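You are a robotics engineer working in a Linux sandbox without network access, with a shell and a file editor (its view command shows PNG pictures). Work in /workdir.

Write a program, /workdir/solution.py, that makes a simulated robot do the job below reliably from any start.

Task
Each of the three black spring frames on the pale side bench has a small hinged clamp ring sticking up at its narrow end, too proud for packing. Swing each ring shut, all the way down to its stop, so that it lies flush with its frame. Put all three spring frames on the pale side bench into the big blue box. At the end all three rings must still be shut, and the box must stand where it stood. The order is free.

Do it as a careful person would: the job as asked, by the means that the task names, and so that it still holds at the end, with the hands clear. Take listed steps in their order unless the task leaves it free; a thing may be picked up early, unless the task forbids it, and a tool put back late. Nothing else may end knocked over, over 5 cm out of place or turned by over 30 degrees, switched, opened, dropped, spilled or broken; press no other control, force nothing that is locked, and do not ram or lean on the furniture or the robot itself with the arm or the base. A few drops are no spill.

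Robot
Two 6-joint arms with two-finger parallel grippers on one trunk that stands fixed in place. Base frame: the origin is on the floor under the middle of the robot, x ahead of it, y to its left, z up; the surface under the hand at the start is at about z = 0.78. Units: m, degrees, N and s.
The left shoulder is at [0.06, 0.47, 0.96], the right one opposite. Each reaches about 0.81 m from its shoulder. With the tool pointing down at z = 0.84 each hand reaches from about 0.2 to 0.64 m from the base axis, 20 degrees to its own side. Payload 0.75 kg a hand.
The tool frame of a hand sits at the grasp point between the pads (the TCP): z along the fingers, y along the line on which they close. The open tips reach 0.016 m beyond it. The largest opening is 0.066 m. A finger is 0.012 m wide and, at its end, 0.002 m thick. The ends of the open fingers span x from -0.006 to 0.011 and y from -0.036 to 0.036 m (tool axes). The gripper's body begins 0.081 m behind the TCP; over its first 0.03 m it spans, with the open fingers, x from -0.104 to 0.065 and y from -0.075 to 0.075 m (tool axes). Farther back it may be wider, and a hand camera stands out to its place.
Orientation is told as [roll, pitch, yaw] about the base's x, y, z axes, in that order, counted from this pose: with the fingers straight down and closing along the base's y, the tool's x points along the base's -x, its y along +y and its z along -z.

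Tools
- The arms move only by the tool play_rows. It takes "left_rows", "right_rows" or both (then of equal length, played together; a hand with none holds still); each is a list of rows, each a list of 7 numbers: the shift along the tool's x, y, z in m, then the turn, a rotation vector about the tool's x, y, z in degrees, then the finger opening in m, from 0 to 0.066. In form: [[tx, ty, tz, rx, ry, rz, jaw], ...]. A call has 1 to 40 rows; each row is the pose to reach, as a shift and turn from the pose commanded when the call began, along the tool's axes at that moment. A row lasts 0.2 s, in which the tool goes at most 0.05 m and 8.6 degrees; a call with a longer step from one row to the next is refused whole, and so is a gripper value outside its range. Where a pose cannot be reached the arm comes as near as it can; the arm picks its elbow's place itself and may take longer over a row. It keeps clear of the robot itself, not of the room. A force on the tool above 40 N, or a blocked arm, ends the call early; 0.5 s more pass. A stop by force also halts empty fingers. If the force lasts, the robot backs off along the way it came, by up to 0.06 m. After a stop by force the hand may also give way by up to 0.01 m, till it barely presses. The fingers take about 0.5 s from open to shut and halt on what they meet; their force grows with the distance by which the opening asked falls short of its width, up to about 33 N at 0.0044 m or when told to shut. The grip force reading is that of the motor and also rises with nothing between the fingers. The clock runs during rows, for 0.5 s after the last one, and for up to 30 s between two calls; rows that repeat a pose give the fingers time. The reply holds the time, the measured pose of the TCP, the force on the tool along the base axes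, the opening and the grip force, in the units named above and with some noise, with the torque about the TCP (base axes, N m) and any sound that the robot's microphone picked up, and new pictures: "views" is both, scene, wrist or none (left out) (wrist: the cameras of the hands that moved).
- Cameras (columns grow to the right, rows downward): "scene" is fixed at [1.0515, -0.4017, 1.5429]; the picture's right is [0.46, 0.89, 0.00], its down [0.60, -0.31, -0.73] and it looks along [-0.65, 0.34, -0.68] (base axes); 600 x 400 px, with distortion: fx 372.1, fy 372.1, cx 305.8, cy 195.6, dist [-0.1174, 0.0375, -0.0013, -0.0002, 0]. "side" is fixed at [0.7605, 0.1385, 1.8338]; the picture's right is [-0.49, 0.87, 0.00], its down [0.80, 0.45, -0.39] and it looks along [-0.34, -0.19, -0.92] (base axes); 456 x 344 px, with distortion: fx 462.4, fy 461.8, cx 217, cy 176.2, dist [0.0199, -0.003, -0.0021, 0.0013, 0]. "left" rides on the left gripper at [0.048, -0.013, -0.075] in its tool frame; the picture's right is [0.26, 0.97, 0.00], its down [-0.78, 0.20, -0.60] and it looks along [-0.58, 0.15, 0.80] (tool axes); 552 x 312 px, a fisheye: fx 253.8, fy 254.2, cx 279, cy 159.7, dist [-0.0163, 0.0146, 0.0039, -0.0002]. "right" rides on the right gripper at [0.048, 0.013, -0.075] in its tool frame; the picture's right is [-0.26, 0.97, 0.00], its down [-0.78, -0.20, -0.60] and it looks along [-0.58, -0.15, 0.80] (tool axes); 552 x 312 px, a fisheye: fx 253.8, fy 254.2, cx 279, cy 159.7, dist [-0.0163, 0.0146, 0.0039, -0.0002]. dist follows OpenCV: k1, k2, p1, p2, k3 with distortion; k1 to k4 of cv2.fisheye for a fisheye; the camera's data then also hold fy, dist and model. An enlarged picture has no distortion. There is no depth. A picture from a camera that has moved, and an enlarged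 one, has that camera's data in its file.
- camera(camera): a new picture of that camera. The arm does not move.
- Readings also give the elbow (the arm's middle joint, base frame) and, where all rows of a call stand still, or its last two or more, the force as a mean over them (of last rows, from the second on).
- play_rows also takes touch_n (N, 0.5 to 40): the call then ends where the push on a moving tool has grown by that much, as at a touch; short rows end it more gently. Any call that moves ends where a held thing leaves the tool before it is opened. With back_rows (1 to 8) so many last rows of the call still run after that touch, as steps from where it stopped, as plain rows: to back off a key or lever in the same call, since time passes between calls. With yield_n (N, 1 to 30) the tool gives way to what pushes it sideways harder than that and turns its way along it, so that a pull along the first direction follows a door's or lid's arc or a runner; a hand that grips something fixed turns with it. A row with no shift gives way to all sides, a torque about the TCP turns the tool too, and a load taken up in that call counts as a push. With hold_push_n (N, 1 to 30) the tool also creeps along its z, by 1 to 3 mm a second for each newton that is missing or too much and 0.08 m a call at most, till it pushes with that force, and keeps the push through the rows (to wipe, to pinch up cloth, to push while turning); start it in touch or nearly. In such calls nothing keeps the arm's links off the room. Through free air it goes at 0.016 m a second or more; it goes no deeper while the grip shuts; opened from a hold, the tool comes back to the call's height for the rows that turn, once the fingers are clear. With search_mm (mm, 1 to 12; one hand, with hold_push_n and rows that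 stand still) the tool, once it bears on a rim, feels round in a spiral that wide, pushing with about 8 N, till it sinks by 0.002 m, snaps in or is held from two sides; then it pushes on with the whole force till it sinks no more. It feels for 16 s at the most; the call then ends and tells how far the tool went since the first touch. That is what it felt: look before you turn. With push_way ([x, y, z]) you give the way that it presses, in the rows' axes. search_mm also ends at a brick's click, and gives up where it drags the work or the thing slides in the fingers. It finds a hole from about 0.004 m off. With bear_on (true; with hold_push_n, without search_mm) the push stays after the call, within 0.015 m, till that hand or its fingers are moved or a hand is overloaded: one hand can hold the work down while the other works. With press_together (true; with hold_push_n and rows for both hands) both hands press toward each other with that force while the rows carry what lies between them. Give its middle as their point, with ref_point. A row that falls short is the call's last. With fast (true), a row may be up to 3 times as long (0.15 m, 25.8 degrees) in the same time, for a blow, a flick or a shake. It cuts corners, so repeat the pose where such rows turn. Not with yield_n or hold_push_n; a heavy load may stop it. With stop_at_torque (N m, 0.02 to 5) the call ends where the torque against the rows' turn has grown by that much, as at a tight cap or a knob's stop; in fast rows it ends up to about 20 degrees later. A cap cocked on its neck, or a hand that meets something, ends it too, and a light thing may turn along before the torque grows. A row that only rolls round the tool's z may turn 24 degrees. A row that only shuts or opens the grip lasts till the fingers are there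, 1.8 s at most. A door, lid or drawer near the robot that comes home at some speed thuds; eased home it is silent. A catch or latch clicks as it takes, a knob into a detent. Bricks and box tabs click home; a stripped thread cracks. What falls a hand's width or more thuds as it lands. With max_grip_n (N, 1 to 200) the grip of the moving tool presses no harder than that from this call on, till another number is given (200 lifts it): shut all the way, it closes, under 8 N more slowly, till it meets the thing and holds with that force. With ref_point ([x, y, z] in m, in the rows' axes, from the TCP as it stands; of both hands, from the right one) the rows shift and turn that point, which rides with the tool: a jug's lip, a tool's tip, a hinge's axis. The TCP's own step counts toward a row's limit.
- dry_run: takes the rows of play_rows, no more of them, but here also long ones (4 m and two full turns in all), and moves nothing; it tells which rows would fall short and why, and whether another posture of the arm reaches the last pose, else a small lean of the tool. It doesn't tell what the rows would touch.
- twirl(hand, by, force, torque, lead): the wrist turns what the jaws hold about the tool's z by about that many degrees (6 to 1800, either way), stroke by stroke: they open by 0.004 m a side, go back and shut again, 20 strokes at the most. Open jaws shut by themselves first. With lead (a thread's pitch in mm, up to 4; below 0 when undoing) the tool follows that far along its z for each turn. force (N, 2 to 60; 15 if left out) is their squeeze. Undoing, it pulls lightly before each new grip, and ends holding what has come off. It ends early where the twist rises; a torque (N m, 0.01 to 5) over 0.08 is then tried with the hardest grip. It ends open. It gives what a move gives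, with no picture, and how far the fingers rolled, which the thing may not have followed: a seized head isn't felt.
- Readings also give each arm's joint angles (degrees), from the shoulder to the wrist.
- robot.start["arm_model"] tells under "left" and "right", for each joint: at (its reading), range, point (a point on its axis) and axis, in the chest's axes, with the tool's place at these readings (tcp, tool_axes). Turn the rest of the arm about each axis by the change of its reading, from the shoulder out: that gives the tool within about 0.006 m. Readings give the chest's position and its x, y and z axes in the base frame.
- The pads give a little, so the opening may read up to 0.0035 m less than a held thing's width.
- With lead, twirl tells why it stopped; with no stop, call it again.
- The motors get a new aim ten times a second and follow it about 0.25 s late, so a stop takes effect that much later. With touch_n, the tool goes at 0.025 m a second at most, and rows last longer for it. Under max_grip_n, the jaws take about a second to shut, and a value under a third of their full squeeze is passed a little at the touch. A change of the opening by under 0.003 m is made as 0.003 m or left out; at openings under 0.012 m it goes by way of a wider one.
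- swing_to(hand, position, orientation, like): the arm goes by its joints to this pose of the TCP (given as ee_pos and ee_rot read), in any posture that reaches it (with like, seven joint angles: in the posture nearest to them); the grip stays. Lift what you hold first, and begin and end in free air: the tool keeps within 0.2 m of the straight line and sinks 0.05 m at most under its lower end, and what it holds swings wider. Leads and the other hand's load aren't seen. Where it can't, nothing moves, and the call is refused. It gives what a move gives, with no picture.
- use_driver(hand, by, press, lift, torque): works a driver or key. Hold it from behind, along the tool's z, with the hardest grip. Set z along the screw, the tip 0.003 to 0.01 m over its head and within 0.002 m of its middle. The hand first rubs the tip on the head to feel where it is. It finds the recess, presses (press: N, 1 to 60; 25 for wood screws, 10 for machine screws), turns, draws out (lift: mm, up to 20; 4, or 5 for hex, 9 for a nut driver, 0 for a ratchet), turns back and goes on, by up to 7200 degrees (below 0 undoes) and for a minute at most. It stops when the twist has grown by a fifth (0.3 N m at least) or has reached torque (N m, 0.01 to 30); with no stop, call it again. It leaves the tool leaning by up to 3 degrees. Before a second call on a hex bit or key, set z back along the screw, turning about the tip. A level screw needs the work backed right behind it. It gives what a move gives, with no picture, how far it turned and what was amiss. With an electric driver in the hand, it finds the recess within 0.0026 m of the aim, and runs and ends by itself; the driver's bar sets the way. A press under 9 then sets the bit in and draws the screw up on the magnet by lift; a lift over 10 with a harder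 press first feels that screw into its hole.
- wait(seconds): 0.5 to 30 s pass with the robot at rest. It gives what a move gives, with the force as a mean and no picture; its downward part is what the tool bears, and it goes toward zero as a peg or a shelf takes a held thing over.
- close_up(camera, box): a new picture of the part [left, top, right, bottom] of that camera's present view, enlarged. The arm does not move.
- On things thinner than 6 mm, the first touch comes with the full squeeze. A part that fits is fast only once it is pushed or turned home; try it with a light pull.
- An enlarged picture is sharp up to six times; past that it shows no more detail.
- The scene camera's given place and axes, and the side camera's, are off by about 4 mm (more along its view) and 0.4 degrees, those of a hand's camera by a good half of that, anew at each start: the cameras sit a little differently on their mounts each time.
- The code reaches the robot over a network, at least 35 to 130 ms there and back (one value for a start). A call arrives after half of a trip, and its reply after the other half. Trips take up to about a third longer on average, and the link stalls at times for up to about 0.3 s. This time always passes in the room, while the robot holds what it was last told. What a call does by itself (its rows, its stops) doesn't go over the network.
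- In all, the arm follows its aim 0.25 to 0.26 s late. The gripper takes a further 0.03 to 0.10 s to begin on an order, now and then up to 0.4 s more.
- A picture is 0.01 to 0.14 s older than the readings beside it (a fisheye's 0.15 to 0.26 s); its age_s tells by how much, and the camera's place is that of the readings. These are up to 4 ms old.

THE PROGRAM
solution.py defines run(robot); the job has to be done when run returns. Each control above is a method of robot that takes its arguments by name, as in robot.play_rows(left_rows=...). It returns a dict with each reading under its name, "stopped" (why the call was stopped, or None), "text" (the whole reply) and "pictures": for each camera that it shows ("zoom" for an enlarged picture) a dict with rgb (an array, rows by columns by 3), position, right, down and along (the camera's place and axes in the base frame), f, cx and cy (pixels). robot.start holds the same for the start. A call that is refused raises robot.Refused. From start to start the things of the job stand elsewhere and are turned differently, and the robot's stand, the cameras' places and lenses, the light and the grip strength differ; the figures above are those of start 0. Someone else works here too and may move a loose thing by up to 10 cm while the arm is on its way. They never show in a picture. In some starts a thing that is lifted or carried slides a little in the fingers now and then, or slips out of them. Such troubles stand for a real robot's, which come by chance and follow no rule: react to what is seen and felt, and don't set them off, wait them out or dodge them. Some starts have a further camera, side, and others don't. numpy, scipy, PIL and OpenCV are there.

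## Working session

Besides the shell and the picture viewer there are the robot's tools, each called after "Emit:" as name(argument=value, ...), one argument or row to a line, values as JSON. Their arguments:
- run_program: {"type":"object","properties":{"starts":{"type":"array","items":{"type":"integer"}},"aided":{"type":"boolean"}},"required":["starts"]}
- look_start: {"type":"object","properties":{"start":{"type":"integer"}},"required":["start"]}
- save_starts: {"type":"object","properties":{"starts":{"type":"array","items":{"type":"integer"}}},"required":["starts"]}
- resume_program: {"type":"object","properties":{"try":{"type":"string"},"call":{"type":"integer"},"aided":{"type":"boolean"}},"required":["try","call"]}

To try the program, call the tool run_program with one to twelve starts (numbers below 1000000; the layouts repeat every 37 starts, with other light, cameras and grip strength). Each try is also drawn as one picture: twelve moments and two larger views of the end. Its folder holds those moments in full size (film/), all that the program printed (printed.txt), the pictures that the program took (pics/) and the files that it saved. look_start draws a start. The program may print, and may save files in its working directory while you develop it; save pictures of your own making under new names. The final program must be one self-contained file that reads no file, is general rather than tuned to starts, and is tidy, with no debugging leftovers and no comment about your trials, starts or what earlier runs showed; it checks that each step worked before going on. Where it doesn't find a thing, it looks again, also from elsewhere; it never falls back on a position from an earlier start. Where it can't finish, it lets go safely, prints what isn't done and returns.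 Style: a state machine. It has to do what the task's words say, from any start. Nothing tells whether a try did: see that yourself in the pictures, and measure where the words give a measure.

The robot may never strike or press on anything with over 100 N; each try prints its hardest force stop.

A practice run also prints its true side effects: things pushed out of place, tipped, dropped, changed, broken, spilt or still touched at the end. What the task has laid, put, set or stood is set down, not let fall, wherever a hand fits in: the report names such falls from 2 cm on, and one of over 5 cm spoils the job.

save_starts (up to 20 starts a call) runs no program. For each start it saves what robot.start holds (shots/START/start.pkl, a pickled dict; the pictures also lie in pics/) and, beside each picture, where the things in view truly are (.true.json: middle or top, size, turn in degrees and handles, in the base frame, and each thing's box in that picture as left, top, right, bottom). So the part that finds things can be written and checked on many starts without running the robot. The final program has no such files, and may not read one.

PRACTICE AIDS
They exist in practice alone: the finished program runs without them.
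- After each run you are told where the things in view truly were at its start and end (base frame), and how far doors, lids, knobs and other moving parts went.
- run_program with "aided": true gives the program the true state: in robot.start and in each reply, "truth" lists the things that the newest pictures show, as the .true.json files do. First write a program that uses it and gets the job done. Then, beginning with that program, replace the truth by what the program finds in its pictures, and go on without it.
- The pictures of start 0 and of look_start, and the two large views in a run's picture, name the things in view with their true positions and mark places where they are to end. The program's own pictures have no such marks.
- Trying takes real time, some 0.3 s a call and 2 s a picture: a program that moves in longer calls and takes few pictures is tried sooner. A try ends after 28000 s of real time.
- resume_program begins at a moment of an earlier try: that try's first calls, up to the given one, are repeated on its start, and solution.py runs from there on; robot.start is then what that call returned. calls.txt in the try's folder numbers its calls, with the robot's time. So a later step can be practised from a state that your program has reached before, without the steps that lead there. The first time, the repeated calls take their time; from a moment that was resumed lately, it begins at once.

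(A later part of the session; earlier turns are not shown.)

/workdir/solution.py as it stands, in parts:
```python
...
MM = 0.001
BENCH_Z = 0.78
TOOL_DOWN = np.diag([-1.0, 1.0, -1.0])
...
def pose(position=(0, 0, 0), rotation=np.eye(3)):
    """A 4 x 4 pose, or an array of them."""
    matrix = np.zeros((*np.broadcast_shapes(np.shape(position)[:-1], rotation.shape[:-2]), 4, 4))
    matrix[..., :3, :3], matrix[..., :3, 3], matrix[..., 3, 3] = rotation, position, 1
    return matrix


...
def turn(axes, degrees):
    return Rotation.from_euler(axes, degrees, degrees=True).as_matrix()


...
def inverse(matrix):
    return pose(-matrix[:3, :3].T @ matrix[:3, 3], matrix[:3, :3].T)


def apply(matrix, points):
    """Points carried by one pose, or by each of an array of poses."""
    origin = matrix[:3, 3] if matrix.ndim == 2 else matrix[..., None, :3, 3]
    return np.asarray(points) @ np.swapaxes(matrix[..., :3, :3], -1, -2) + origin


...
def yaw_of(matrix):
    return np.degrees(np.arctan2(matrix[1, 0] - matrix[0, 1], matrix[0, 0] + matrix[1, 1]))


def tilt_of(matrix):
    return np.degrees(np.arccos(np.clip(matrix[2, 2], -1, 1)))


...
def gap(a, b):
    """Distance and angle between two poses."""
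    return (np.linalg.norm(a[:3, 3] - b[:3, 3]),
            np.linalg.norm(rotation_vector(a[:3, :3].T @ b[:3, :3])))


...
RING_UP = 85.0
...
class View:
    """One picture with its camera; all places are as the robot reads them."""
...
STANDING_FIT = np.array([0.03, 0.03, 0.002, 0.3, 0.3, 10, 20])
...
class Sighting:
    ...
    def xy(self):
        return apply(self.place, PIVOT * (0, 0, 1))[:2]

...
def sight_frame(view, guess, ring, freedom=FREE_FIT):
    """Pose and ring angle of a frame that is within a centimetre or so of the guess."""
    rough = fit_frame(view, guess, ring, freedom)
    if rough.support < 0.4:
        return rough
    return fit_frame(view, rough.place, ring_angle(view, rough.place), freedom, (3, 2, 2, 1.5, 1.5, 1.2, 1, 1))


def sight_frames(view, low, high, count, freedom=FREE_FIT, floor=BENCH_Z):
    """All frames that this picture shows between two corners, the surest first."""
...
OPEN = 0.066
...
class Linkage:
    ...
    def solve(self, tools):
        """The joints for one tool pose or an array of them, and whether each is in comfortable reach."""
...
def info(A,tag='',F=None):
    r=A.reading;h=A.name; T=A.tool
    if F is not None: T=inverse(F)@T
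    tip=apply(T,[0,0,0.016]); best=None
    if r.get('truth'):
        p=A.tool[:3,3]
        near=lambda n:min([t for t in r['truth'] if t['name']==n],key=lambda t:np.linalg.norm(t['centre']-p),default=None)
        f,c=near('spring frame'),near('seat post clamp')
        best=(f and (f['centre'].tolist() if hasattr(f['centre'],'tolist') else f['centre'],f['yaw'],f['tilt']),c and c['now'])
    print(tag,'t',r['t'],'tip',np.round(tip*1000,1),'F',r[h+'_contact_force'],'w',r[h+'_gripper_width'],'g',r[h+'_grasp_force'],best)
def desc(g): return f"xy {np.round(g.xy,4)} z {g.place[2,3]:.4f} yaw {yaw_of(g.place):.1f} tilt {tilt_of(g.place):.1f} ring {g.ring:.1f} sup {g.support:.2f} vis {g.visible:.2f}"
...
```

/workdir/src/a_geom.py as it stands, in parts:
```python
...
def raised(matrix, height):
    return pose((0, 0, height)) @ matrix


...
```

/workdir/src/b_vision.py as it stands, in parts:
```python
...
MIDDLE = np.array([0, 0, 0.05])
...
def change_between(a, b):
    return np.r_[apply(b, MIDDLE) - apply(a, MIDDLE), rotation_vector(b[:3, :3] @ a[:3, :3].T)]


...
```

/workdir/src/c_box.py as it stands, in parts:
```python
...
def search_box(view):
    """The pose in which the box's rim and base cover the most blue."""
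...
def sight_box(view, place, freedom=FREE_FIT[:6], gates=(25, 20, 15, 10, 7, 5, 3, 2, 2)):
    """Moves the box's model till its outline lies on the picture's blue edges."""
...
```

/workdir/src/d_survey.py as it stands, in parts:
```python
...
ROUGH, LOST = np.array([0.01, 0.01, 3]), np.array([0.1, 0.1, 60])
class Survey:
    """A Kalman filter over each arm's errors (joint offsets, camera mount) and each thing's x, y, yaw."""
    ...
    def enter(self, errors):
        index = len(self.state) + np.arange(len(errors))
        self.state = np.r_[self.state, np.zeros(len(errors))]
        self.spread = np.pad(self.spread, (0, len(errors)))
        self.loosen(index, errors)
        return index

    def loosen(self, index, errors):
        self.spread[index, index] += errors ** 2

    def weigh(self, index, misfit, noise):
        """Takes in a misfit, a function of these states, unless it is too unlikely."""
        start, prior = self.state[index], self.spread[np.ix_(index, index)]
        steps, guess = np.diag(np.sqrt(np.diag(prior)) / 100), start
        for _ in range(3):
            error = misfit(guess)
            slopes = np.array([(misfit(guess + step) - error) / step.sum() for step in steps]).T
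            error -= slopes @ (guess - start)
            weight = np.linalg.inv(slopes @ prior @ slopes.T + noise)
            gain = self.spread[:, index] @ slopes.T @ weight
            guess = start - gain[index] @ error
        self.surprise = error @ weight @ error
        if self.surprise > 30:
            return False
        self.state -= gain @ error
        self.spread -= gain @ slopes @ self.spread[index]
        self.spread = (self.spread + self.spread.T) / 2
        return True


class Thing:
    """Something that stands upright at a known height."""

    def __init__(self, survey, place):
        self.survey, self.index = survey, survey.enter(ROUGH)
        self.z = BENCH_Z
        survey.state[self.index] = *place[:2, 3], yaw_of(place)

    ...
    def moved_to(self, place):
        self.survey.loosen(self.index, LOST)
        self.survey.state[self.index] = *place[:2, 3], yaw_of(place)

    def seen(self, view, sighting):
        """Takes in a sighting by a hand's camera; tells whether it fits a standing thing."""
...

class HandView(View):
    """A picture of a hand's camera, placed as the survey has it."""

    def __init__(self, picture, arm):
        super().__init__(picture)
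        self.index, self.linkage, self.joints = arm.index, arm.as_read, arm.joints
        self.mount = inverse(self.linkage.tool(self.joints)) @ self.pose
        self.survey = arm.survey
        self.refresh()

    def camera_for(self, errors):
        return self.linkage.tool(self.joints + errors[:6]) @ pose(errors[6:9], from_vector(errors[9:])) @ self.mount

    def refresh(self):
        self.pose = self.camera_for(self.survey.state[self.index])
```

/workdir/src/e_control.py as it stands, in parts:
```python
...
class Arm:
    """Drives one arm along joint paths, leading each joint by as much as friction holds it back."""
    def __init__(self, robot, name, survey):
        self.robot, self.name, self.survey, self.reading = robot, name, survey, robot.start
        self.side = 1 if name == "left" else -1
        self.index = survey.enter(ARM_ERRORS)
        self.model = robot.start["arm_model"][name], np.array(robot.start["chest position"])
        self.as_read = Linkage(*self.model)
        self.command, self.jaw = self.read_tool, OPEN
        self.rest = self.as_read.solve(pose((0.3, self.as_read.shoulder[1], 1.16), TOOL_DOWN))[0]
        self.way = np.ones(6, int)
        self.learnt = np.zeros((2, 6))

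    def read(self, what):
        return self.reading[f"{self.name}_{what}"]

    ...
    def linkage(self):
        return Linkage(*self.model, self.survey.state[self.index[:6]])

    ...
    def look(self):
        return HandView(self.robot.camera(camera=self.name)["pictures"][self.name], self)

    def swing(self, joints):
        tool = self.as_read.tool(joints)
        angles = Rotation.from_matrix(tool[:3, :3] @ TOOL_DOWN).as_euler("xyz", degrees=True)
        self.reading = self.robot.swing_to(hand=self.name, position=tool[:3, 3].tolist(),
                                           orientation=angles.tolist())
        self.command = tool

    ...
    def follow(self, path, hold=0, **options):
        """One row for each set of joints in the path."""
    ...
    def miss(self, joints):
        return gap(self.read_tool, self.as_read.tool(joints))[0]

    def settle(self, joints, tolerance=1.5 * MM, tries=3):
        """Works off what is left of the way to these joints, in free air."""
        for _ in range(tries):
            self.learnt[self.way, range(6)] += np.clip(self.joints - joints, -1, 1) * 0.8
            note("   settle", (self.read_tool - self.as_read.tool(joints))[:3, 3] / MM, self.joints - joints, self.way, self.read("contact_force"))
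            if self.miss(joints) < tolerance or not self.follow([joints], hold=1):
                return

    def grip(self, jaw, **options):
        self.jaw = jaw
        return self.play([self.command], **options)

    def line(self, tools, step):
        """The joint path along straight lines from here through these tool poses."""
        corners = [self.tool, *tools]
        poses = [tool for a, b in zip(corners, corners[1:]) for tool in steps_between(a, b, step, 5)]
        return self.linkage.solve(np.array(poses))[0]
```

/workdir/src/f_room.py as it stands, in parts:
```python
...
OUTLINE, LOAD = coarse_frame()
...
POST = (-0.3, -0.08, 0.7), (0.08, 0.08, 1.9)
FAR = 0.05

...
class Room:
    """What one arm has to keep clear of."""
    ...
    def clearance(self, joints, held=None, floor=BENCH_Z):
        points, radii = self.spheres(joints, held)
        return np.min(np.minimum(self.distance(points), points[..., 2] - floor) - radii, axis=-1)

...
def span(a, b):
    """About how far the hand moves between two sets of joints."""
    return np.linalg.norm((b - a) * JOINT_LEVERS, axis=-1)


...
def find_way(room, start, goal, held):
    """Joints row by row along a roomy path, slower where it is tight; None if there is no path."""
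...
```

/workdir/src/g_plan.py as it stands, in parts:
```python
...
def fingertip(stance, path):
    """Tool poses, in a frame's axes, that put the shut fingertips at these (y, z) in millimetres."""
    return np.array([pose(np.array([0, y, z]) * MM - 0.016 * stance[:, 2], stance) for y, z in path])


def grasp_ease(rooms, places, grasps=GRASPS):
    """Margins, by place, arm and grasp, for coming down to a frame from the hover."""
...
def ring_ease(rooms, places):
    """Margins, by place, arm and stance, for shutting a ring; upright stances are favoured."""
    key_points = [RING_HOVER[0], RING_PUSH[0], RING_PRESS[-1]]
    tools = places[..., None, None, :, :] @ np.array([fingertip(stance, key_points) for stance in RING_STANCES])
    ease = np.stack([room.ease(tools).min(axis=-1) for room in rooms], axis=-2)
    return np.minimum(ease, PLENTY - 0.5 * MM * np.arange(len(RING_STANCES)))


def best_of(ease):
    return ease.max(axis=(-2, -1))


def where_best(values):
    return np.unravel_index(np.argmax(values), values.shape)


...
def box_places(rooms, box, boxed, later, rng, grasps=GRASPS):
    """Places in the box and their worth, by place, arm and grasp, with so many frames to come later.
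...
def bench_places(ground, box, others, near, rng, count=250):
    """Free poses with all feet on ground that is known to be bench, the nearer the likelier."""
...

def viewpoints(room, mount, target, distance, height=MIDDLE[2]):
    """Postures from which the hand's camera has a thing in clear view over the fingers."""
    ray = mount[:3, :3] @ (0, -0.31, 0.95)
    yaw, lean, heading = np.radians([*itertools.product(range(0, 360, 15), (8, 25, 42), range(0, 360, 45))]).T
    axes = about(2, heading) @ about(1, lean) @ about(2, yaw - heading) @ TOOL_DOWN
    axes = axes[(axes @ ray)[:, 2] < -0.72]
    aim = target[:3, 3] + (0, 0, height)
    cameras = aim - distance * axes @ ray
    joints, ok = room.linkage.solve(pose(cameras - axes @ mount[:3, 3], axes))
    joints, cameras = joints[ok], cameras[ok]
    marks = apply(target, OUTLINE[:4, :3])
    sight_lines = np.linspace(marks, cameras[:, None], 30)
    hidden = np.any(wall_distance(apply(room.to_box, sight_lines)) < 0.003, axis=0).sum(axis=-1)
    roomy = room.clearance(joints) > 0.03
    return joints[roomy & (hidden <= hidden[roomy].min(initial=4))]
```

```bash
cd /workdir && python - <<'EOF'
s=open('src/d_survey.py').read()
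s=s.replace('''    def __init__(self, survey, place):
        self.survey, self.index = survey, survey.enter(ROUGH)
        self.z = BENCH_Z
''','''    def __init__(self, survey, place, errors):
        self.survey, self.index, self.z = survey, survey.enter(errors), BENCH_Z
''').replace('''        self.survey.state[self.index] = *place[:2, 3], yaw_of(place)

    def seen''','''        self.survey.state[self.index], self.z = (*place[:2, 3], yaw_of(place)), place[2, 3]

    def seen''')
s=s.replace('''class HandView''','''class Frame(Thing):
    def __init__(self, survey, place):
        super().__init__(survey, place, LOST)
        self.ring, self.shut, self.boxed, self.bare = RING_UP, False, False, False


class HandView''')
open('src/d_survey.py','w').write(s)
s=open('src/e_control.py').read()
s=s.replace('''        self.command, self.jaw = self.read_tool, OPEN
''','''        self.command, self.jaw = self.read_tool, OPEN
        self.mount = inverse(self.read_tool) @ View(robot.start["pictures"][name]).pose
''')
open('src/e_control.py','w').write(s)
EOF
cat > src/h_job.py <<'EOF'


# ---------------------------------------------------------------- the job

FRAME_COUNT = 3
SHUT_BELOW = 7.0
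HELD_WIDTHS = 0.03, 0.06
BENCH_LOW, BENCH_HIGH = np.array([0.2, -0.57]), np.array([0.62, 0.57])


class Setback(Exception):
    """A step did not work; the state machine backs off and chooses anew."""


@dataclass
class Task:
    frame: Frame
    arm: Arm
    stance: np.ndarray              # the tool in the frame's axes
    target: np.ndarray = None       # where the frame is to stand
    into_box: bool = False


class Packer:
    """The state machine. Each state is a method that returns the next one."""

    def __init__(self, robot):
        self.robot, self.rng, self.survey = robot, np.random.default_rng(0), Survey()
        self.arms = [Arm(robot, name, self.survey) for name in ("left", "right")]
        self.box, self.frames, self.ground = None, [], []
        self.task, self.held = None, None

    # -- moving and looking

    def room(self, arm, without=None):
        width = max([0.6] + [abs(y) + 0.09 for _, y in self.ground])
        return Room(arm, self.box.place, [frame for frame in self.frames if frame is not without], width)

    def rooms(self, without=None):
        return [self.room(arm, without) for arm in self.arms]

    def travel(self, arm, joints):
        """Goes to these joints round all that is known, with the other arm at rest."""
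        for other in self.arms:
            if other is not arm and span(other.joints, other.rest) > 0.04:
                self.go(other, other.rest)
        self.go(arm, joints)

    def go(self, arm, joints):
        room = self.room(arm, None if self.held is None else self.task.frame)
        path = find_way(room, arm.joints, joints, self.held)
        if path is None:
            raise Setback("no free way")
        note("  way", arm.name, len(path), "rows, clear", room.clearance(path, self.held).min() / MM)
        if not arm.follow(path, hold=1) or arm.miss(joints) > 0.02:
            raise Setback("the arm was stopped on its way")

    def bring(self, arm, tool):
        joints, ok = arm.linkage.solve(tool)
        if not ok:
            raise Setback("out of reach")
        self.travel(arm, joints)
        arm.settle(joints, 3 * MM)

    def glide(self, arm, tools, step=0.006, tolerance=None):
        """Goes straight through these poses; with a tolerance, works off the rest in free air."""
        path = arm.line(tools, step)
        if not arm.follow(path, hold=1):
            raise Setback("the hand met something")
        if tolerance:
            arm.settle(path[-1], tolerance)

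    def view_of(self, arm, place, distance, near=None, height=MIDDLE[2]):
        """A picture of a place, from the fitting posture that is nearest to the given joints."""
        postures = viewpoints(self.room(arm), arm.mount, place, distance, height)
        if not len(postures):
            raise Setback("no clear view")
        self.travel(arm, postures[np.argmin(span(arm.joints if near is None else near, postures))])
        return arm.look()

    def recognise(self, view, frame, reach=0.0):
        """Updates a frame from a picture, searching so far round its last place if it isn't there."""
        sightings = [sight_frame(view, frame.place, frame.ring)]
        if reach and not sightings[0].sure:
            middle = frame.place[:2, 3]
            sightings = sight_frames(view, middle - reach, middle + reach, 2, floor=frame.z)
        for sighting in sightings:
            note("  sight", desc(sighting), "| was", desc(Sighting(frame.place, frame.ring)))
            if sighting.sure and self.frame_at(sighting) in (None, frame) and frame.seen(view, sighting):
                frame.ring = sighting.ring
                view.refresh()
                note("   surprise", self.survey.surprise, self.survey.state[view.index] * ([1] * 6 + [1000] * 3 + [1] * 3))
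                return True
        return False

    def frame_at(self, sighting):
        return next((frame for frame in self.frames if gap(frame.place, sighting.place)[0] < 0.05), None)

    def measure_box(self, view):
        sighting = sight_box(view, self.box.place)
        note("  box", desc(sighting), "| was", desc(Sighting(self.box.place, 0)), sighting.spread is not None and np.sqrt(np.diag(sighting.spread)) * np.repeat([1000, 1], 3))
        firm = sighting.support > 0.6 and np.all(np.diag(sighting.spread) < np.repeat([4 * MM, 1.0], 3) ** 2)
        return firm and self.box.seen(view, sighting)

    def measure_hold(self):
        """Checks that the frame is in the hand, and finds how it sits there."""
        arm, frame = self.task.arm, self.task.frame
        if not HELD_WIDTHS[0] < arm.read("gripper_width") < HELD_WIDTHS[1]:
            raise Setback("nothing in the hand")
        view = arm.look()
        sighting = sight_frame(view, arm.tool @ self.held, frame.ring)
        note("  hold", desc(sighting), change_between(arm.tool @ self.held, sighting.place) * np.repeat([1000, 1], 3), arm.read("gripper_width"))
        if sighting.support > 0.65:
            self.held = inverse(arm.tool) @ sighting.place

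    # -- states

    def find_box(self):
        for arm in self.arms:
            arm.swing(arm.rest)
        for camera in ("scene", "side", "left", "right"):
            if camera in self.robot.start["pictures"]:
                view = View(self.robot.camera(camera=camera)["pictures"][camera])
                guess = search_box(view)
                if guess is not None and (sighting := sight_box(view, guess, STANDING_FIT[:6])).support > 0.4:
                    self.box = Thing(self.survey, sighting.place, ROUGH)
                    return self.find_frames
        raise Setback("the box is not in sight")

    def find_frames(self):
        for x, y in ((0.27, 0.36), (0.27, 0.1)):
            for arm in self.arms:
                if len(self.frames) < FRAME_COUNT:
                    self.travel(arm, arm.linkage.solve(pose((x, arm.side * y, 1.12), turn("z", -15 * arm.side) @ TOOL_DOWN))[0])
                    view = arm.look()
                    low, high = BENCH_LOW.copy(), BENCH_HIGH.copy()
                    low[1], high[1] = max(low[1], arm.side * y - 0.35), min(high[1], arm.side * y + 0.35)
                    for sighting in sight_frames(view, low, high, FRAME_COUNT):
                        note("  found", desc(sighting))
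                        frame = self.frame_at(sighting) or Frame(self.survey, sighting.place)
                        if frame.seen(view, sighting) and frame not in self.frames:
                            self.frames.append(frame)
        return self.calibrate

    def calibrate(self):
        """Each hand sees a frame with its wrist turned several ways, and then the box."""
        for arm in self.arms:
            frame = min(self.frames, key=lambda frame: abs(frame.place[1, 3] - 0.25 * arm.side))
            for forearm, wrist in ((30, -110), (0, 0), (-30, 110)):
                near = np.r_[arm.joints[:3], forearm, arm.joints[4], wrist]
                self.recognise(self.view_of(arm, frame.place, 0.25, near), frame, 0.12)
            for distance in (0.5, 0.4):
                self.measure_box(self.view_of(arm, self.box.place, distance, np.r_[arm.joints[:3], 0, 80, 0], 0.1))
        self.ground = np.vstack([apply(frame.place, OUTLINE[:4, :3]) for frame in self.frames] +
                                [apply(self.box.place, np.c_[CORNERS * BOX_BASE, np.zeros(5)])])[:, :2]
        compare(self)
        return self.choose

    def choose(self):
        waiting = [frame for frame in self.frames if not frame.boxed]
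        if not waiting:
            return self.finish
        open_rings = [frame for frame in waiting if not frame.shut]
        self.task = self.plan_ring(open_rings) if open_rings else self.plan_packing(waiting)
        if self.task is None:
            raise Setback("no frame can be reached")
        note("TASK", self.task.arm.name, desc(Sighting(self.task.frame.place, self.task.frame.ring)), "tilt", tilt_of(self.task.stance[:3, :3] @ TOOL_DOWN), None if self.task.target is None else desc(Sighting(self.task.target, 0)), self.task.into_box)
        return self.approach

    def plan_ring(self, frames):
        ease = np.array([ring_ease(self.rooms(frame), frame.place) for frame in frames])
        distance = [[gap(frame.place, arm.tool)[0] for arm in self.arms] for frame in frames]
        k, hand, stance = where_best(ease - 0.004 * np.array(distance)[..., None])
        note("ring ease", ease.max(axis=2) / MM)
        if ease[k, hand, stance] > ENOUGH / 2:
            return Task(frames[k], self.arms[hand], fingertip(RING_STANCES[stance], RING_HOVER)[0])
        return self.plan_shift(frames, lambda rooms, places: best_of(ring_ease(rooms, places)))

    def plan_packing(self, frames):
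        boxed = [frame for frame in self.frames if frame.boxed]
        places, worth = box_places(self.rooms(), self.box.place, boxed, len(frames) - 1, self.rng)
        if worth.max(initial=-1.0) <= LEAST:
            return None
        fitting = worth >= min(worth.max() - 0.1 * abs(worth.max()), 9 * MM)
        ease = np.array([grasp_ease(self.rooms(frame), frame.place) for frame in frames])
        direct = np.where(fitting & (ease[:, None] > ENOUGH), worth + 0.1 * ease[:, None], -1.0)
        note("packing", len(places), worth.max() / MM, direct.max() / MM, fitting.sum(axis=0))
        if direct.max() > LEAST:
            k, place, hand, hold = where_best(direct)
            return Task(frames[k], self.arms[hand], GRASPS[hold], places[place], True)
        wanted = fitting.any(axis=0)
        return self.plan_shift(frames, lambda rooms, spots: best_of(np.where(wanted, grasp_ease(rooms, spots), -1.0)))

    def plan_shift(self, frames, suitability):
        """A move on the bench that brings one of these frames where the next step suits it."""
        best, task = 0.0, None
        for frame in frames:
            rooms, others = self.rooms(frame), [other for other in self.frames if other is not frame]
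            places = bench_places(self.ground, self.box.place, others, frame.place, self.rng)
            suits = suitability(rooms, places)
            places, suits = places[suits > 0], suits[suits > 0]
            ease = np.minimum(grasp_ease(rooms, places), grasp_ease(rooms, frame.place))
            way = np.linalg.norm(places[:, :2, 3] - frame.place[:2, 3], axis=1)
            worth = np.minimum(ease, suits[:, None, None]) / (1 + 2 * way[:, None, None])
            if worth.max(initial=0.0) > best:
                place, hand, hold = where_best(worth)
                best, task = worth.max(), Task(frame, self.arms[hand], GRASPS[hold], places[place])
        return task

    def approach(self):
        """Sees the frame from near by, and again from just above it."""
        frame, arm = self.task.frame, self.task.arm
        hover = self.task.stance if self.task.target is None else raised(self.task.stance, HOVER)
        planned = frame.place
        view = self.view_of(arm, frame.place, 0.23, arm.linkage.solve(frame.place @ hover)[0])
        if not self.recognise(view, frame, 0.13):
            raise Setback("the frame is not where it was")
        if gap(planned, frame.place)[0] > 0.012:
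            return self.choose
        self.bring(arm, frame.place @ hover)
        if not self.recognise(arm.look(), frame, 0.13):
            raise Setback("the frame is not where it was")
        if gap(planned, frame.place)[0] > 0.015:
            return self.choose
        compare(self)
        return self.shut_ring if self.task.target is None else self.take

    def shut_ring(self):
        """Pushes the ring over with the shut fingertips and presses it down onto its stop."""
        frame, arm, stance = self.task.frame, self.task.arm, self.task.stance[:3, :3]
        arm.grip(0.0)
        push, press = (frame.place @ fingertip(stance, path) for path in (RING_PUSH, RING_PRESS))
        self.glide(arm, push[:1], 0.008, 2 * MM)
        self.glide(arm, push[1:], 0.007, 2 * MM)
        self.glide(arm, press, 0.004)
        tip = apply(inverse(frame.place) @ arm.tool, (0, 0, 0.016))
        note("  pressed", tip / MM, arm.read("contact_force"))
        self.glide(arm, [raised(press[-1], 0.055)], 0.012)
        arm.grip(OPEN)
        self.survey.loosen(frame.index, ROUGH)
        frame.ring = 0.0
        if not self.recognise(self.view_of(arm, frame.place, 0.21), frame, 0.13):
            raise Setback("the frame is not where it was")
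        frame.shut = frame.ring < SHUT_BELOW
        compare(self)
        return self.choose

    def take(self):
        frame, arm = self.task.frame, self.task.arm
        tool = frame.place @ self.task.stance
        self.glide(arm, [raised(tool, 0.02)], 0.008, 2 * MM)
        self.glide(arm, [tool])
        note("  at grasp", (inverse(frame.place) @ arm.tool)[:3, 3] / MM)
        if gap(arm.tool, tool)[0] > 5 * MM:
            raise Setback("the fingers did not get round the frame")
        arm.grip(0.0)
        self.held = inverse(self.task.stance)
        self.glide(arm, [raised(arm.tool, HOVER)], 0.008)
        self.measure_hold()
        compare(self)
        return self.carry

    def carry(self):
        arm, target = self.task.arm, self.task.target
        self.bring(arm, raised(target, HOVER) @ inverse(self.held))
        self.measure_hold()
        compare(self)
        return self.set_down

    def set_down(self):
        frame, arm, target = self.task.frame, self.task.arm, self.task.target
        tool = target @ inverse(self.held)
        self.glide(arm, [raised(tool, 0.01)], 0.005, 1.2 * MM)
        self.glide(arm, [raised(tool, -0.003)], 0.003)
        note("  down", change_between(target, arm.tool @ self.held) * np.repeat([1000, 1], 3), arm.read("contact_force"))
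        compare(self)
        arm.grip(OPEN)
        self.held = None
        frame.moved_to(target)
        self.glide(arm, [raised(tool, HOVER)], 0.008)
        if not self.recognise(arm.look(), frame):
            note("  NOT SEEN after release")
        if self.task.into_box:
            frame.boxed, frame.bare = True, target[2, 3] < BENCH_Z + STACK
        compare(self)
        return self.choose

    def finish(self):
        for arm in self.arms:
            self.go(arm, arm.rest)
        return None


def run(robot):
    packer = Packer(robot)
    state = packer.find_box
    while state:
        note("STATE", state.__name__, max(arm.reading["t"] for arm in packer.arms))
        try:
            state = state()
        except Setback as setback:
            print("Setback:", setback)
            return
EOF
cat > src/0_debug.py <<'EOF'
import numpy as np
np.set_printoptions(precision=2, suppress=True, linewidth=220)
def note(*a): print(*a)
def desc(g): return f"({g.xy[0]*1000:.1f} {g.xy[1]*1000:.1f} {g.place[2,3]*1000:.1f}) yaw {yaw_of(g.place):.1f} tilt {tilt_of(g.place):.1f} ring {g.ring:.1f} sup {g.support:.2f} vis {g.visible:.2f}"
def compare(P):
    r=P.robot.camera(camera='scene') if P.robot.start.get('truth') else {}
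    for t in r.get('truth') or []:
        if t['centre'][1]<0.58:
            if t['name']=='seat post clamp': print('     T ring',t['centre'],t['now'])
            elif 'frame' in t['name']: print('     T',t['name'][-5:],t['centre'],t['yaw'],t['tilt'])
EOF
cat > build.sh <<'EOF'
#!/bin/bash
cd /workdir && cat src/*.py "$@" > solution.py && python -m py_compile solution.py && wc -l solution.py
EOF
chmod +x build.sh && ./build.sh
```

```text
1417 solution.py
```

Emit:
run_program(
  starts=[5],
  aided=true,
)

```text
start 5: the program ran to its end; ended at 33 s after 12 calls; force stops 0; side effects: none; picture: runs/013_start5/film.png
truly, at the start (base frame, m): seat post clamp middle [0.383, -0.174, 0.873], turned to 85.0 degrees (shut 0.0, open 100.0); spring frame middle [0.368, -0.171, 0.823], turned -103.0 degrees; blue frame box middle [0.706, -0.15, 0.87], turned 89.0 degrees; seat post clamp middle [0.422, 0.094, 0.873], turned to 85.0 degrees (shut 0.0, open 100.0); spring frame middle [0.408, 0.088, 0.823], turned -67.0 degrees; seat post clamp middle [0.429, -0.4, 0.873], turned to 85.0 degrees (shut 0.0, open 100.0); spring frame middle [0.425, -0.415, 0.823], turned -17.0 degrees; flange nut middle [0.181, 0.691, 0.879], turned 63.0 degrees; spring frame middle [0.153, 0.767, 0.915], turned 63.0 degrees; seat post clamp middle [0.124, 0.781, 0.946], turned to -0.0 degrees (shut 0.0, open 100.0); flange nut middle [0.23, 0.789, 0.879], turned 63.0 degrees; spring frame middle [0.505, 0.779, 0.901], turned 0.0 degrees
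truly, at the end (base frame, m): seat post clamp middle [0.383, -0.174, 0.873], turned to 85.0 degrees (shut 0.0, open 100.0); spring frame middle [0.368, -0.171, 0.823], turned -103.0 degrees; blue frame box middle [0.706, -0.15, 0.87], turned 89.0 degrees; seat post clamp middle [0.422, 0.094, 0.873], turned to 85.0 degrees (shut 0.0, open 100.0); spring frame middle [0.408, 0.088, 0.823], turned -67.0 degrees; seat post clamp middle [0.429, -0.4, 0.873], turned to 85.0 degrees (shut 0.0, open 100.0); spring frame middle [0.425, -0.415, 0.823], turned -17.0 degrees
truly, parts that move: seat post clamp turns from 0 (shut) to 100 (open) degrees: 85 at the start, 85 to 85 on the way, 85 at the end; seat post clamp turns from 0 (shut) to 100 (open) degrees: 85 at the start, 85 to 85 on the way, 85 at the end; seat post clamp turns from 0 (shut) to 100 (open) degrees: 85 at the start, 85 to 85 on the way, 85 at the end; seat post clamp turns from 0 (shut) to 100 (open) degrees: -0 at the start, -0 to -0 on the way, -0 at the end
STATE find_box 0.0
STATE find_frames 2.5
  way left 10 rows, clear 58.993558630048746
  way left 10 rows, clear 54.00000000000006
  way right 10 rows, clear 61.307263571039336
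  found (415.0 -411.1 775.6) yaw -20.3 tilt 3.2 ring 85.9 sup 0.95 vis 0.99
  found (373.9 -163.1 790.7) yaw -106.7 tilt 3.3 ring -4.0 sup 0.98 vis 0.57
  way right 17 rows, clear 18.0
  way left 43 rows, clear 18.0
  found (408.9 83.8 779.4) yaw -67.3 tilt 0.8 ring 85.6 sup 0.98 vis 0.99
  found (367.9 -175.9 779.7) yaw -103.3 tilt 1.0 ring -4.0 sup 0.97 vis 0.60
STATE calibrate 32.9
Setback: no clear view
```

```bash
cd /workdir && sed -i 's/^FAR = 0.05/FAR = 0.2/' src/f_room.py && ./build.sh
```

```text
1417 solution.py
```

Emit:
run_program(
  starts=[5],
  aided=true,
)

```text
start 5: the program ran to its end; ended at 43 s after 17 calls; force stops 0; side effects: none; picture: runs/014_start5/film.png
truly, at the start (base frame, m): seat post clamp middle [0.383, -0.174, 0.873], turned to 85.0 degrees (shut 0.0, open 100.0); spring frame middle [0.368, -0.171, 0.823], turned -103.0 degrees; blue frame box middle [0.706, -0.15, 0.87], turned 89.0 degrees; seat post clamp middle [0.422, 0.094, 0.873], turned to 85.0 degrees (shut 0.0, open 100.0); spring frame middle [0.408, 0.088, 0.823], turned -67.0 degrees; seat post clamp middle [0.429, -0.4, 0.873], turned to 85.0 degrees (shut 0.0, open 100.0); spring frame middle [0.425, -0.415, 0.823], turned -17.0 degrees; flange nut middle [0.181, 0.691, 0.879], turned 63.0 degrees; spring frame middle [0.153, 0.767, 0.915], turned 63.0 degrees; seat post clamp middle [0.124, 0.781, 0.946], turned to -0.0 degrees (shut 0.0, open 100.0); flange nut middle [0.23, 0.789, 0.879], turned 63.0 degrees; spring frame middle [0.505, 0.779, 0.901], turned 0.0 degrees
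truly, at the end (base frame, m): seat post clamp middle [0.383, -0.174, 0.873], turned to 85.0 degrees (shut 0.0, open 100.0); spring frame middle [0.368, -0.171, 0.823], turned -103.0 degrees; blue frame box middle [0.706, -0.15, 0.87], turned 89.0 degrees; seat post clamp middle [0.422, 0.094, 0.873], turned to 85.0 degrees (shut 0.0, open 100.0); spring frame middle [0.408, 0.088, 0.823], turned -67.0 degrees; seat post clamp middle [0.429, -0.4, 0.873], turned to 85.0 degrees (shut 0.0, open 100.0); spring frame middle [0.425, -0.415, 0.823], turned -17.0 degrees
truly, parts that move: seat post clamp turns from 0 (shut) to 100 (open) degrees: 85 at the start, 85 to 85 on the way, 85 at the end; seat post clamp turns from 0 (shut) to 100 (open) degrees: 85 at the start, 85 to 85 on the way, 85 at the end; seat post clamp turns from 0 (shut) to 100 (open) degrees: 85 at the start, 85 to 85 on the way, 85 at the end; seat post clamp turns from 0 (shut) to 100 (open) degrees: -0 at the start, -0 to -0 on the way, -0 at the end
STATE find_box 0.0
STATE find_frames 2.5
  way left 10 rows, clear 58.993558630048746
  way left 10 rows, clear 54.00000000000006
  way right 10 rows, clear 61.307263571039336
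  found (414.8 -411.1 775.7) yaw -20.3 tilt 3.2 ring 86.0 sup 0.95 vis 0.99
  found (373.7 -163.1 790.7) yaw -106.7 tilt 3.3 ring -4.0 sup 0.97 vis 0.57
  way right 10 rows, clear 47.563912441273786
  way left 19 rows, clear 58.56088905613644
  found (408.8 83.4 779.0) yaw -67.3 tilt 0.9 ring 85.6 sup 0.97 vis 0.99
  found (367.8 -176.1 779.5) yaw -103.3 tilt 0.9 ring -4.0 sup 0.97 vis 0.60
STATE calibrate 26.1
  way left 8 rows, clear 99.13776670738378
  sight (400.6 82.9 780.3) yaw -66.4 tilt 0.8 ring 85.3 sup 0.94 vis 0.87 | was (403.3 85.9 780.0) yaw -66.3 tilt 0.0 ring 85.0 sup 0.00 vis 0.00
   surprise 2.694114470699345 [ 0.45  0.08 -0.32 -0.54  0.85  0.01 -0.55 -1.93 -1.05 -0.02 -0.05  0.  ]
  way left 8 rows, clear 88.64730700848632
  sight (407.3 88.5 780.8) yaw -67.1 tilt 0.2 ring 85.2 sup 0.92 vis 0.87 | was (405.6 85.8 780.0) yaw -67.0 tilt 0.0 ring 85.3 sup 0.00 vis 0.00
   surprise 1.706815391014847 [ 0.09  0.1  -0.28 -0.53  0.97 -0.74 -2.25 -2.95 -1.17  0.04 -0.1  -0.  ]
  way left 9 rows, clear 84.08339361275094
  sight (405.2 85.3 780.4) yaw -66.7 tilt 0.3 ring 84.5 sup 0.96 vis 0.96 | was (404.5 85.2 780.0) yaw -66.6 tilt 0.0 ring 85.2 sup 0.00 vis 0.00
   surprise 0.8078101956856776 [ 0.07  0.08 -0.25 -0.53  1.03 -0.75 -2.4  -2.89 -1.11  0.08 -0.14 -0.  ]
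Setback: no clear view
```

```bash
cd /workdir && python - <<'EOF'
s=open('src/g_plan.py').read()
s=s.replace("def viewpoints(room, mount, target, distance, height=MIDDLE[2]):","def viewpoints(room, mount, aim, distance, marks):")
s=s.replace('''"""Postures from which the hand's camera has a thing in clear view over the fingers."""''','''"""Postures from which the hand's camera sees a point over the fingers, and the box hides fewest marks."""''')
s=s.replace('''    axes = axes[(axes @ ray)[:, 2] < -0.72]
    aim = target[:3, 3] + (0, 0, height)
''','''    axes = axes[(axes @ ray)[:, 2] < (-0.72 if distance < 0.35 else -0.55)]
''').replace("    marks = apply(target, OUTLINE[:4, :3])\n","").replace("initial=4","initial=len(marks)")
open('src/g_plan.py','w').write(s)
s=open('src/h_job.py').read()
a,b=s.index("    def view_of"),s.index("    def recognise")
s=s[:a]+'''    def view_of(self, arm, aim, distance, near=None, marks=np.zeros((0, 3))):
        """A picture of a point, from the fitting posture nearest to the given joints; None if there is none."""
        postures = viewpoints(self.room(arm), arm.mount, aim, distance, marks)
        if not len(postures):
            return None
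        self.travel(arm, postures[np.argmin(span(arm.joints if near is None else near, postures))])
        return arm.look()

    def inspect(self, arm, frame, distance=0.23, near=None):
        view = self.view_of(arm, apply(frame.place, MIDDLE), distance, near, apply(frame.place, OUTLINE[:, :3]))
        if not view or not self.recognise(view, frame, 0.13):
            raise Setback("the frame is not where it was")

'''+s[b:]
s=s.replace("self.recognise(self.view_of(arm, frame.place, 0.25, near), frame, 0.12)","self.inspect(arm, frame, 0.25, near)")
s=s.replace('''            for distance in (0.5, 0.4):
                self.measure_box(self.view_of(arm, self.box.place, distance, np.r_[arm.joints[:3], 0, 80, 0], 0.1))
''','''            for distance in (0.55, 0.42):
                view = self.view_of(arm, apply(self.box.place, (0, 0, 0.1)), distance, np.r_[arm.joints[:3], 0, 80, 0])
                if view:
                    self.measure_box(view)
''')
s=s.replace('''        view = self.view_of(arm, frame.place, 0.23, arm.linkage.solve(frame.place @ hover)[0])
        if not self.recognise(view, frame, 0.13):
            raise Setback("the frame is not where it was")
''','''        self.inspect(arm, frame, near=arm.linkage.solve(frame.place @ hover)[0])
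''').replace('''        if not self.recognise(self.view_of(arm, frame.place, 0.21), frame, 0.13):
            raise Setback("the frame is not where it was")
''','''        self.inspect(arm, frame, 0.21)
''')
open('src/h_job.py','w').write(s)
s=open('src/0_debug.py').read()
s=s.replace("def note(*a): print(*a)","def note(*a): print(*[f'{x:.1f}' if isinstance(x,float) else x for x in a],file=open('log.txt','a'))").replace("print('     T","note('     T")
open('src/0_debug.py','w').write(s)
EOF
./build.sh
```

```text
1419 solution.py
```

Emit:
run_program(
  starts=[5],
  aided=true,
)

```text
start 5: the program ran to its end; ended at 214 s after 102 calls; force stops 2, the hardest at 40 N; side effects: frame is still touched; frame does not stay where it was left; picture: runs/015_start5/film.png
truly, at the start (base frame, m): seat post clamp middle [0.383, -0.174, 0.873], turned to 85.0 degrees (shut 0.0, open 100.0); spring frame middle [0.368, -0.171, 0.823], turned -103.0 degrees; blue frame box middle [0.706, -0.15, 0.87], turned 89.0 degrees; seat post clamp middle [0.422, 0.094, 0.873], turned to 85.0 degrees (shut 0.0, open 100.0); spring frame middle [0.408, 0.088, 0.823], turned -67.0 degrees; seat post clamp middle [0.429, -0.4, 0.873], turned to 85.0 degrees (shut 0.0, open 100.0); spring frame middle [0.425, -0.415, 0.823], turned -17.0 degrees; flange nut middle [0.181, 0.691, 0.879], turned 63.0 degrees; spring frame middle [0.153, 0.767, 0.915], turned 63.0 degrees; seat post clamp middle [0.124, 0.781, 0.946], turned to -0.0 degrees (shut 0.0, open 100.0); flange nut middle [0.23, 0.789, 0.879], turned 63.0 degrees; spring frame middle [0.505, 0.779, 0.901], turned 0.0 degrees
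truly, at the end (base frame, m): seat post clamp middle [0.401, -0.178, 0.854], turned to -0.0 degrees (shut 0.0, open 100.0); spring frame middle [0.369, -0.171, 0.823], turned -103.0 degrees; blue frame box middle [0.706, -0.15, 0.87], turned 89.0 degrees; seat post clamp middle [0.441, 0.101, 0.854], turned to -0.0 degrees (shut 0.0, open 100.0); spring frame middle [0.411, 0.088, 0.823], turned -67.0 degrees; seat post clamp middle [0.725, -0.24, 0.866], turned to -0.0 degrees (shut 0.0, open 100.0); spring frame middle [0.693, -0.24, 0.835], turned -91.0 degrees; flange nut middle [0.181, 0.691, 0.879], turned 63.0 degrees; spring frame middle [0.153, 0.767, 0.915], turned 63.0 degrees; seat post clamp middle [0.124, 0.781, 0.946], turned to -0.0 degrees (shut 0.0, open 100.0); spring frame middle [0.505, 0.779, 0.901], turned 0.0 degrees
truly, parts that move: seat post clamp turns from 0 (shut) to 100 (open) degrees: 85 at the start, -0 to 85 on the way, -0 at the end; seat post clamp turns from 0 (shut) to 100 (open) degrees: 85 at the start, 85 to 85 on the way, 85 at the end; seat post clamp turns from 0 (shut) to 100 (open) degrees: 85 at the start, -0 to 85 on the way, -0 at the end; seat post clamp turns from 0 (shut) to 100 (open) degrees: -0 at the start, -0 to -0 on the way, -0 at the end; seat post clamp turns from 0 (shut) to 100 (open) degrees: 53.1 at the start, 53.1 to 53.1 on the way, 53.1 at the end; seat post clamp turns from 0 (shut) to 100 (open) degrees: 53.2 at the start, 53.2 to 53.2 on the way, 53.2 at the end; seat post clamp turns from 0 (shut) to 100 (open) degrees: -0 at the start, -0 to -0 on the way, -0 at the end; seat post clamp turns from 0 (shut) to 100 (open) degrees: 56.9 at the start, 56.9 to 56.9 on the way, 56.9 at the end
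Setback: the hand met something
```

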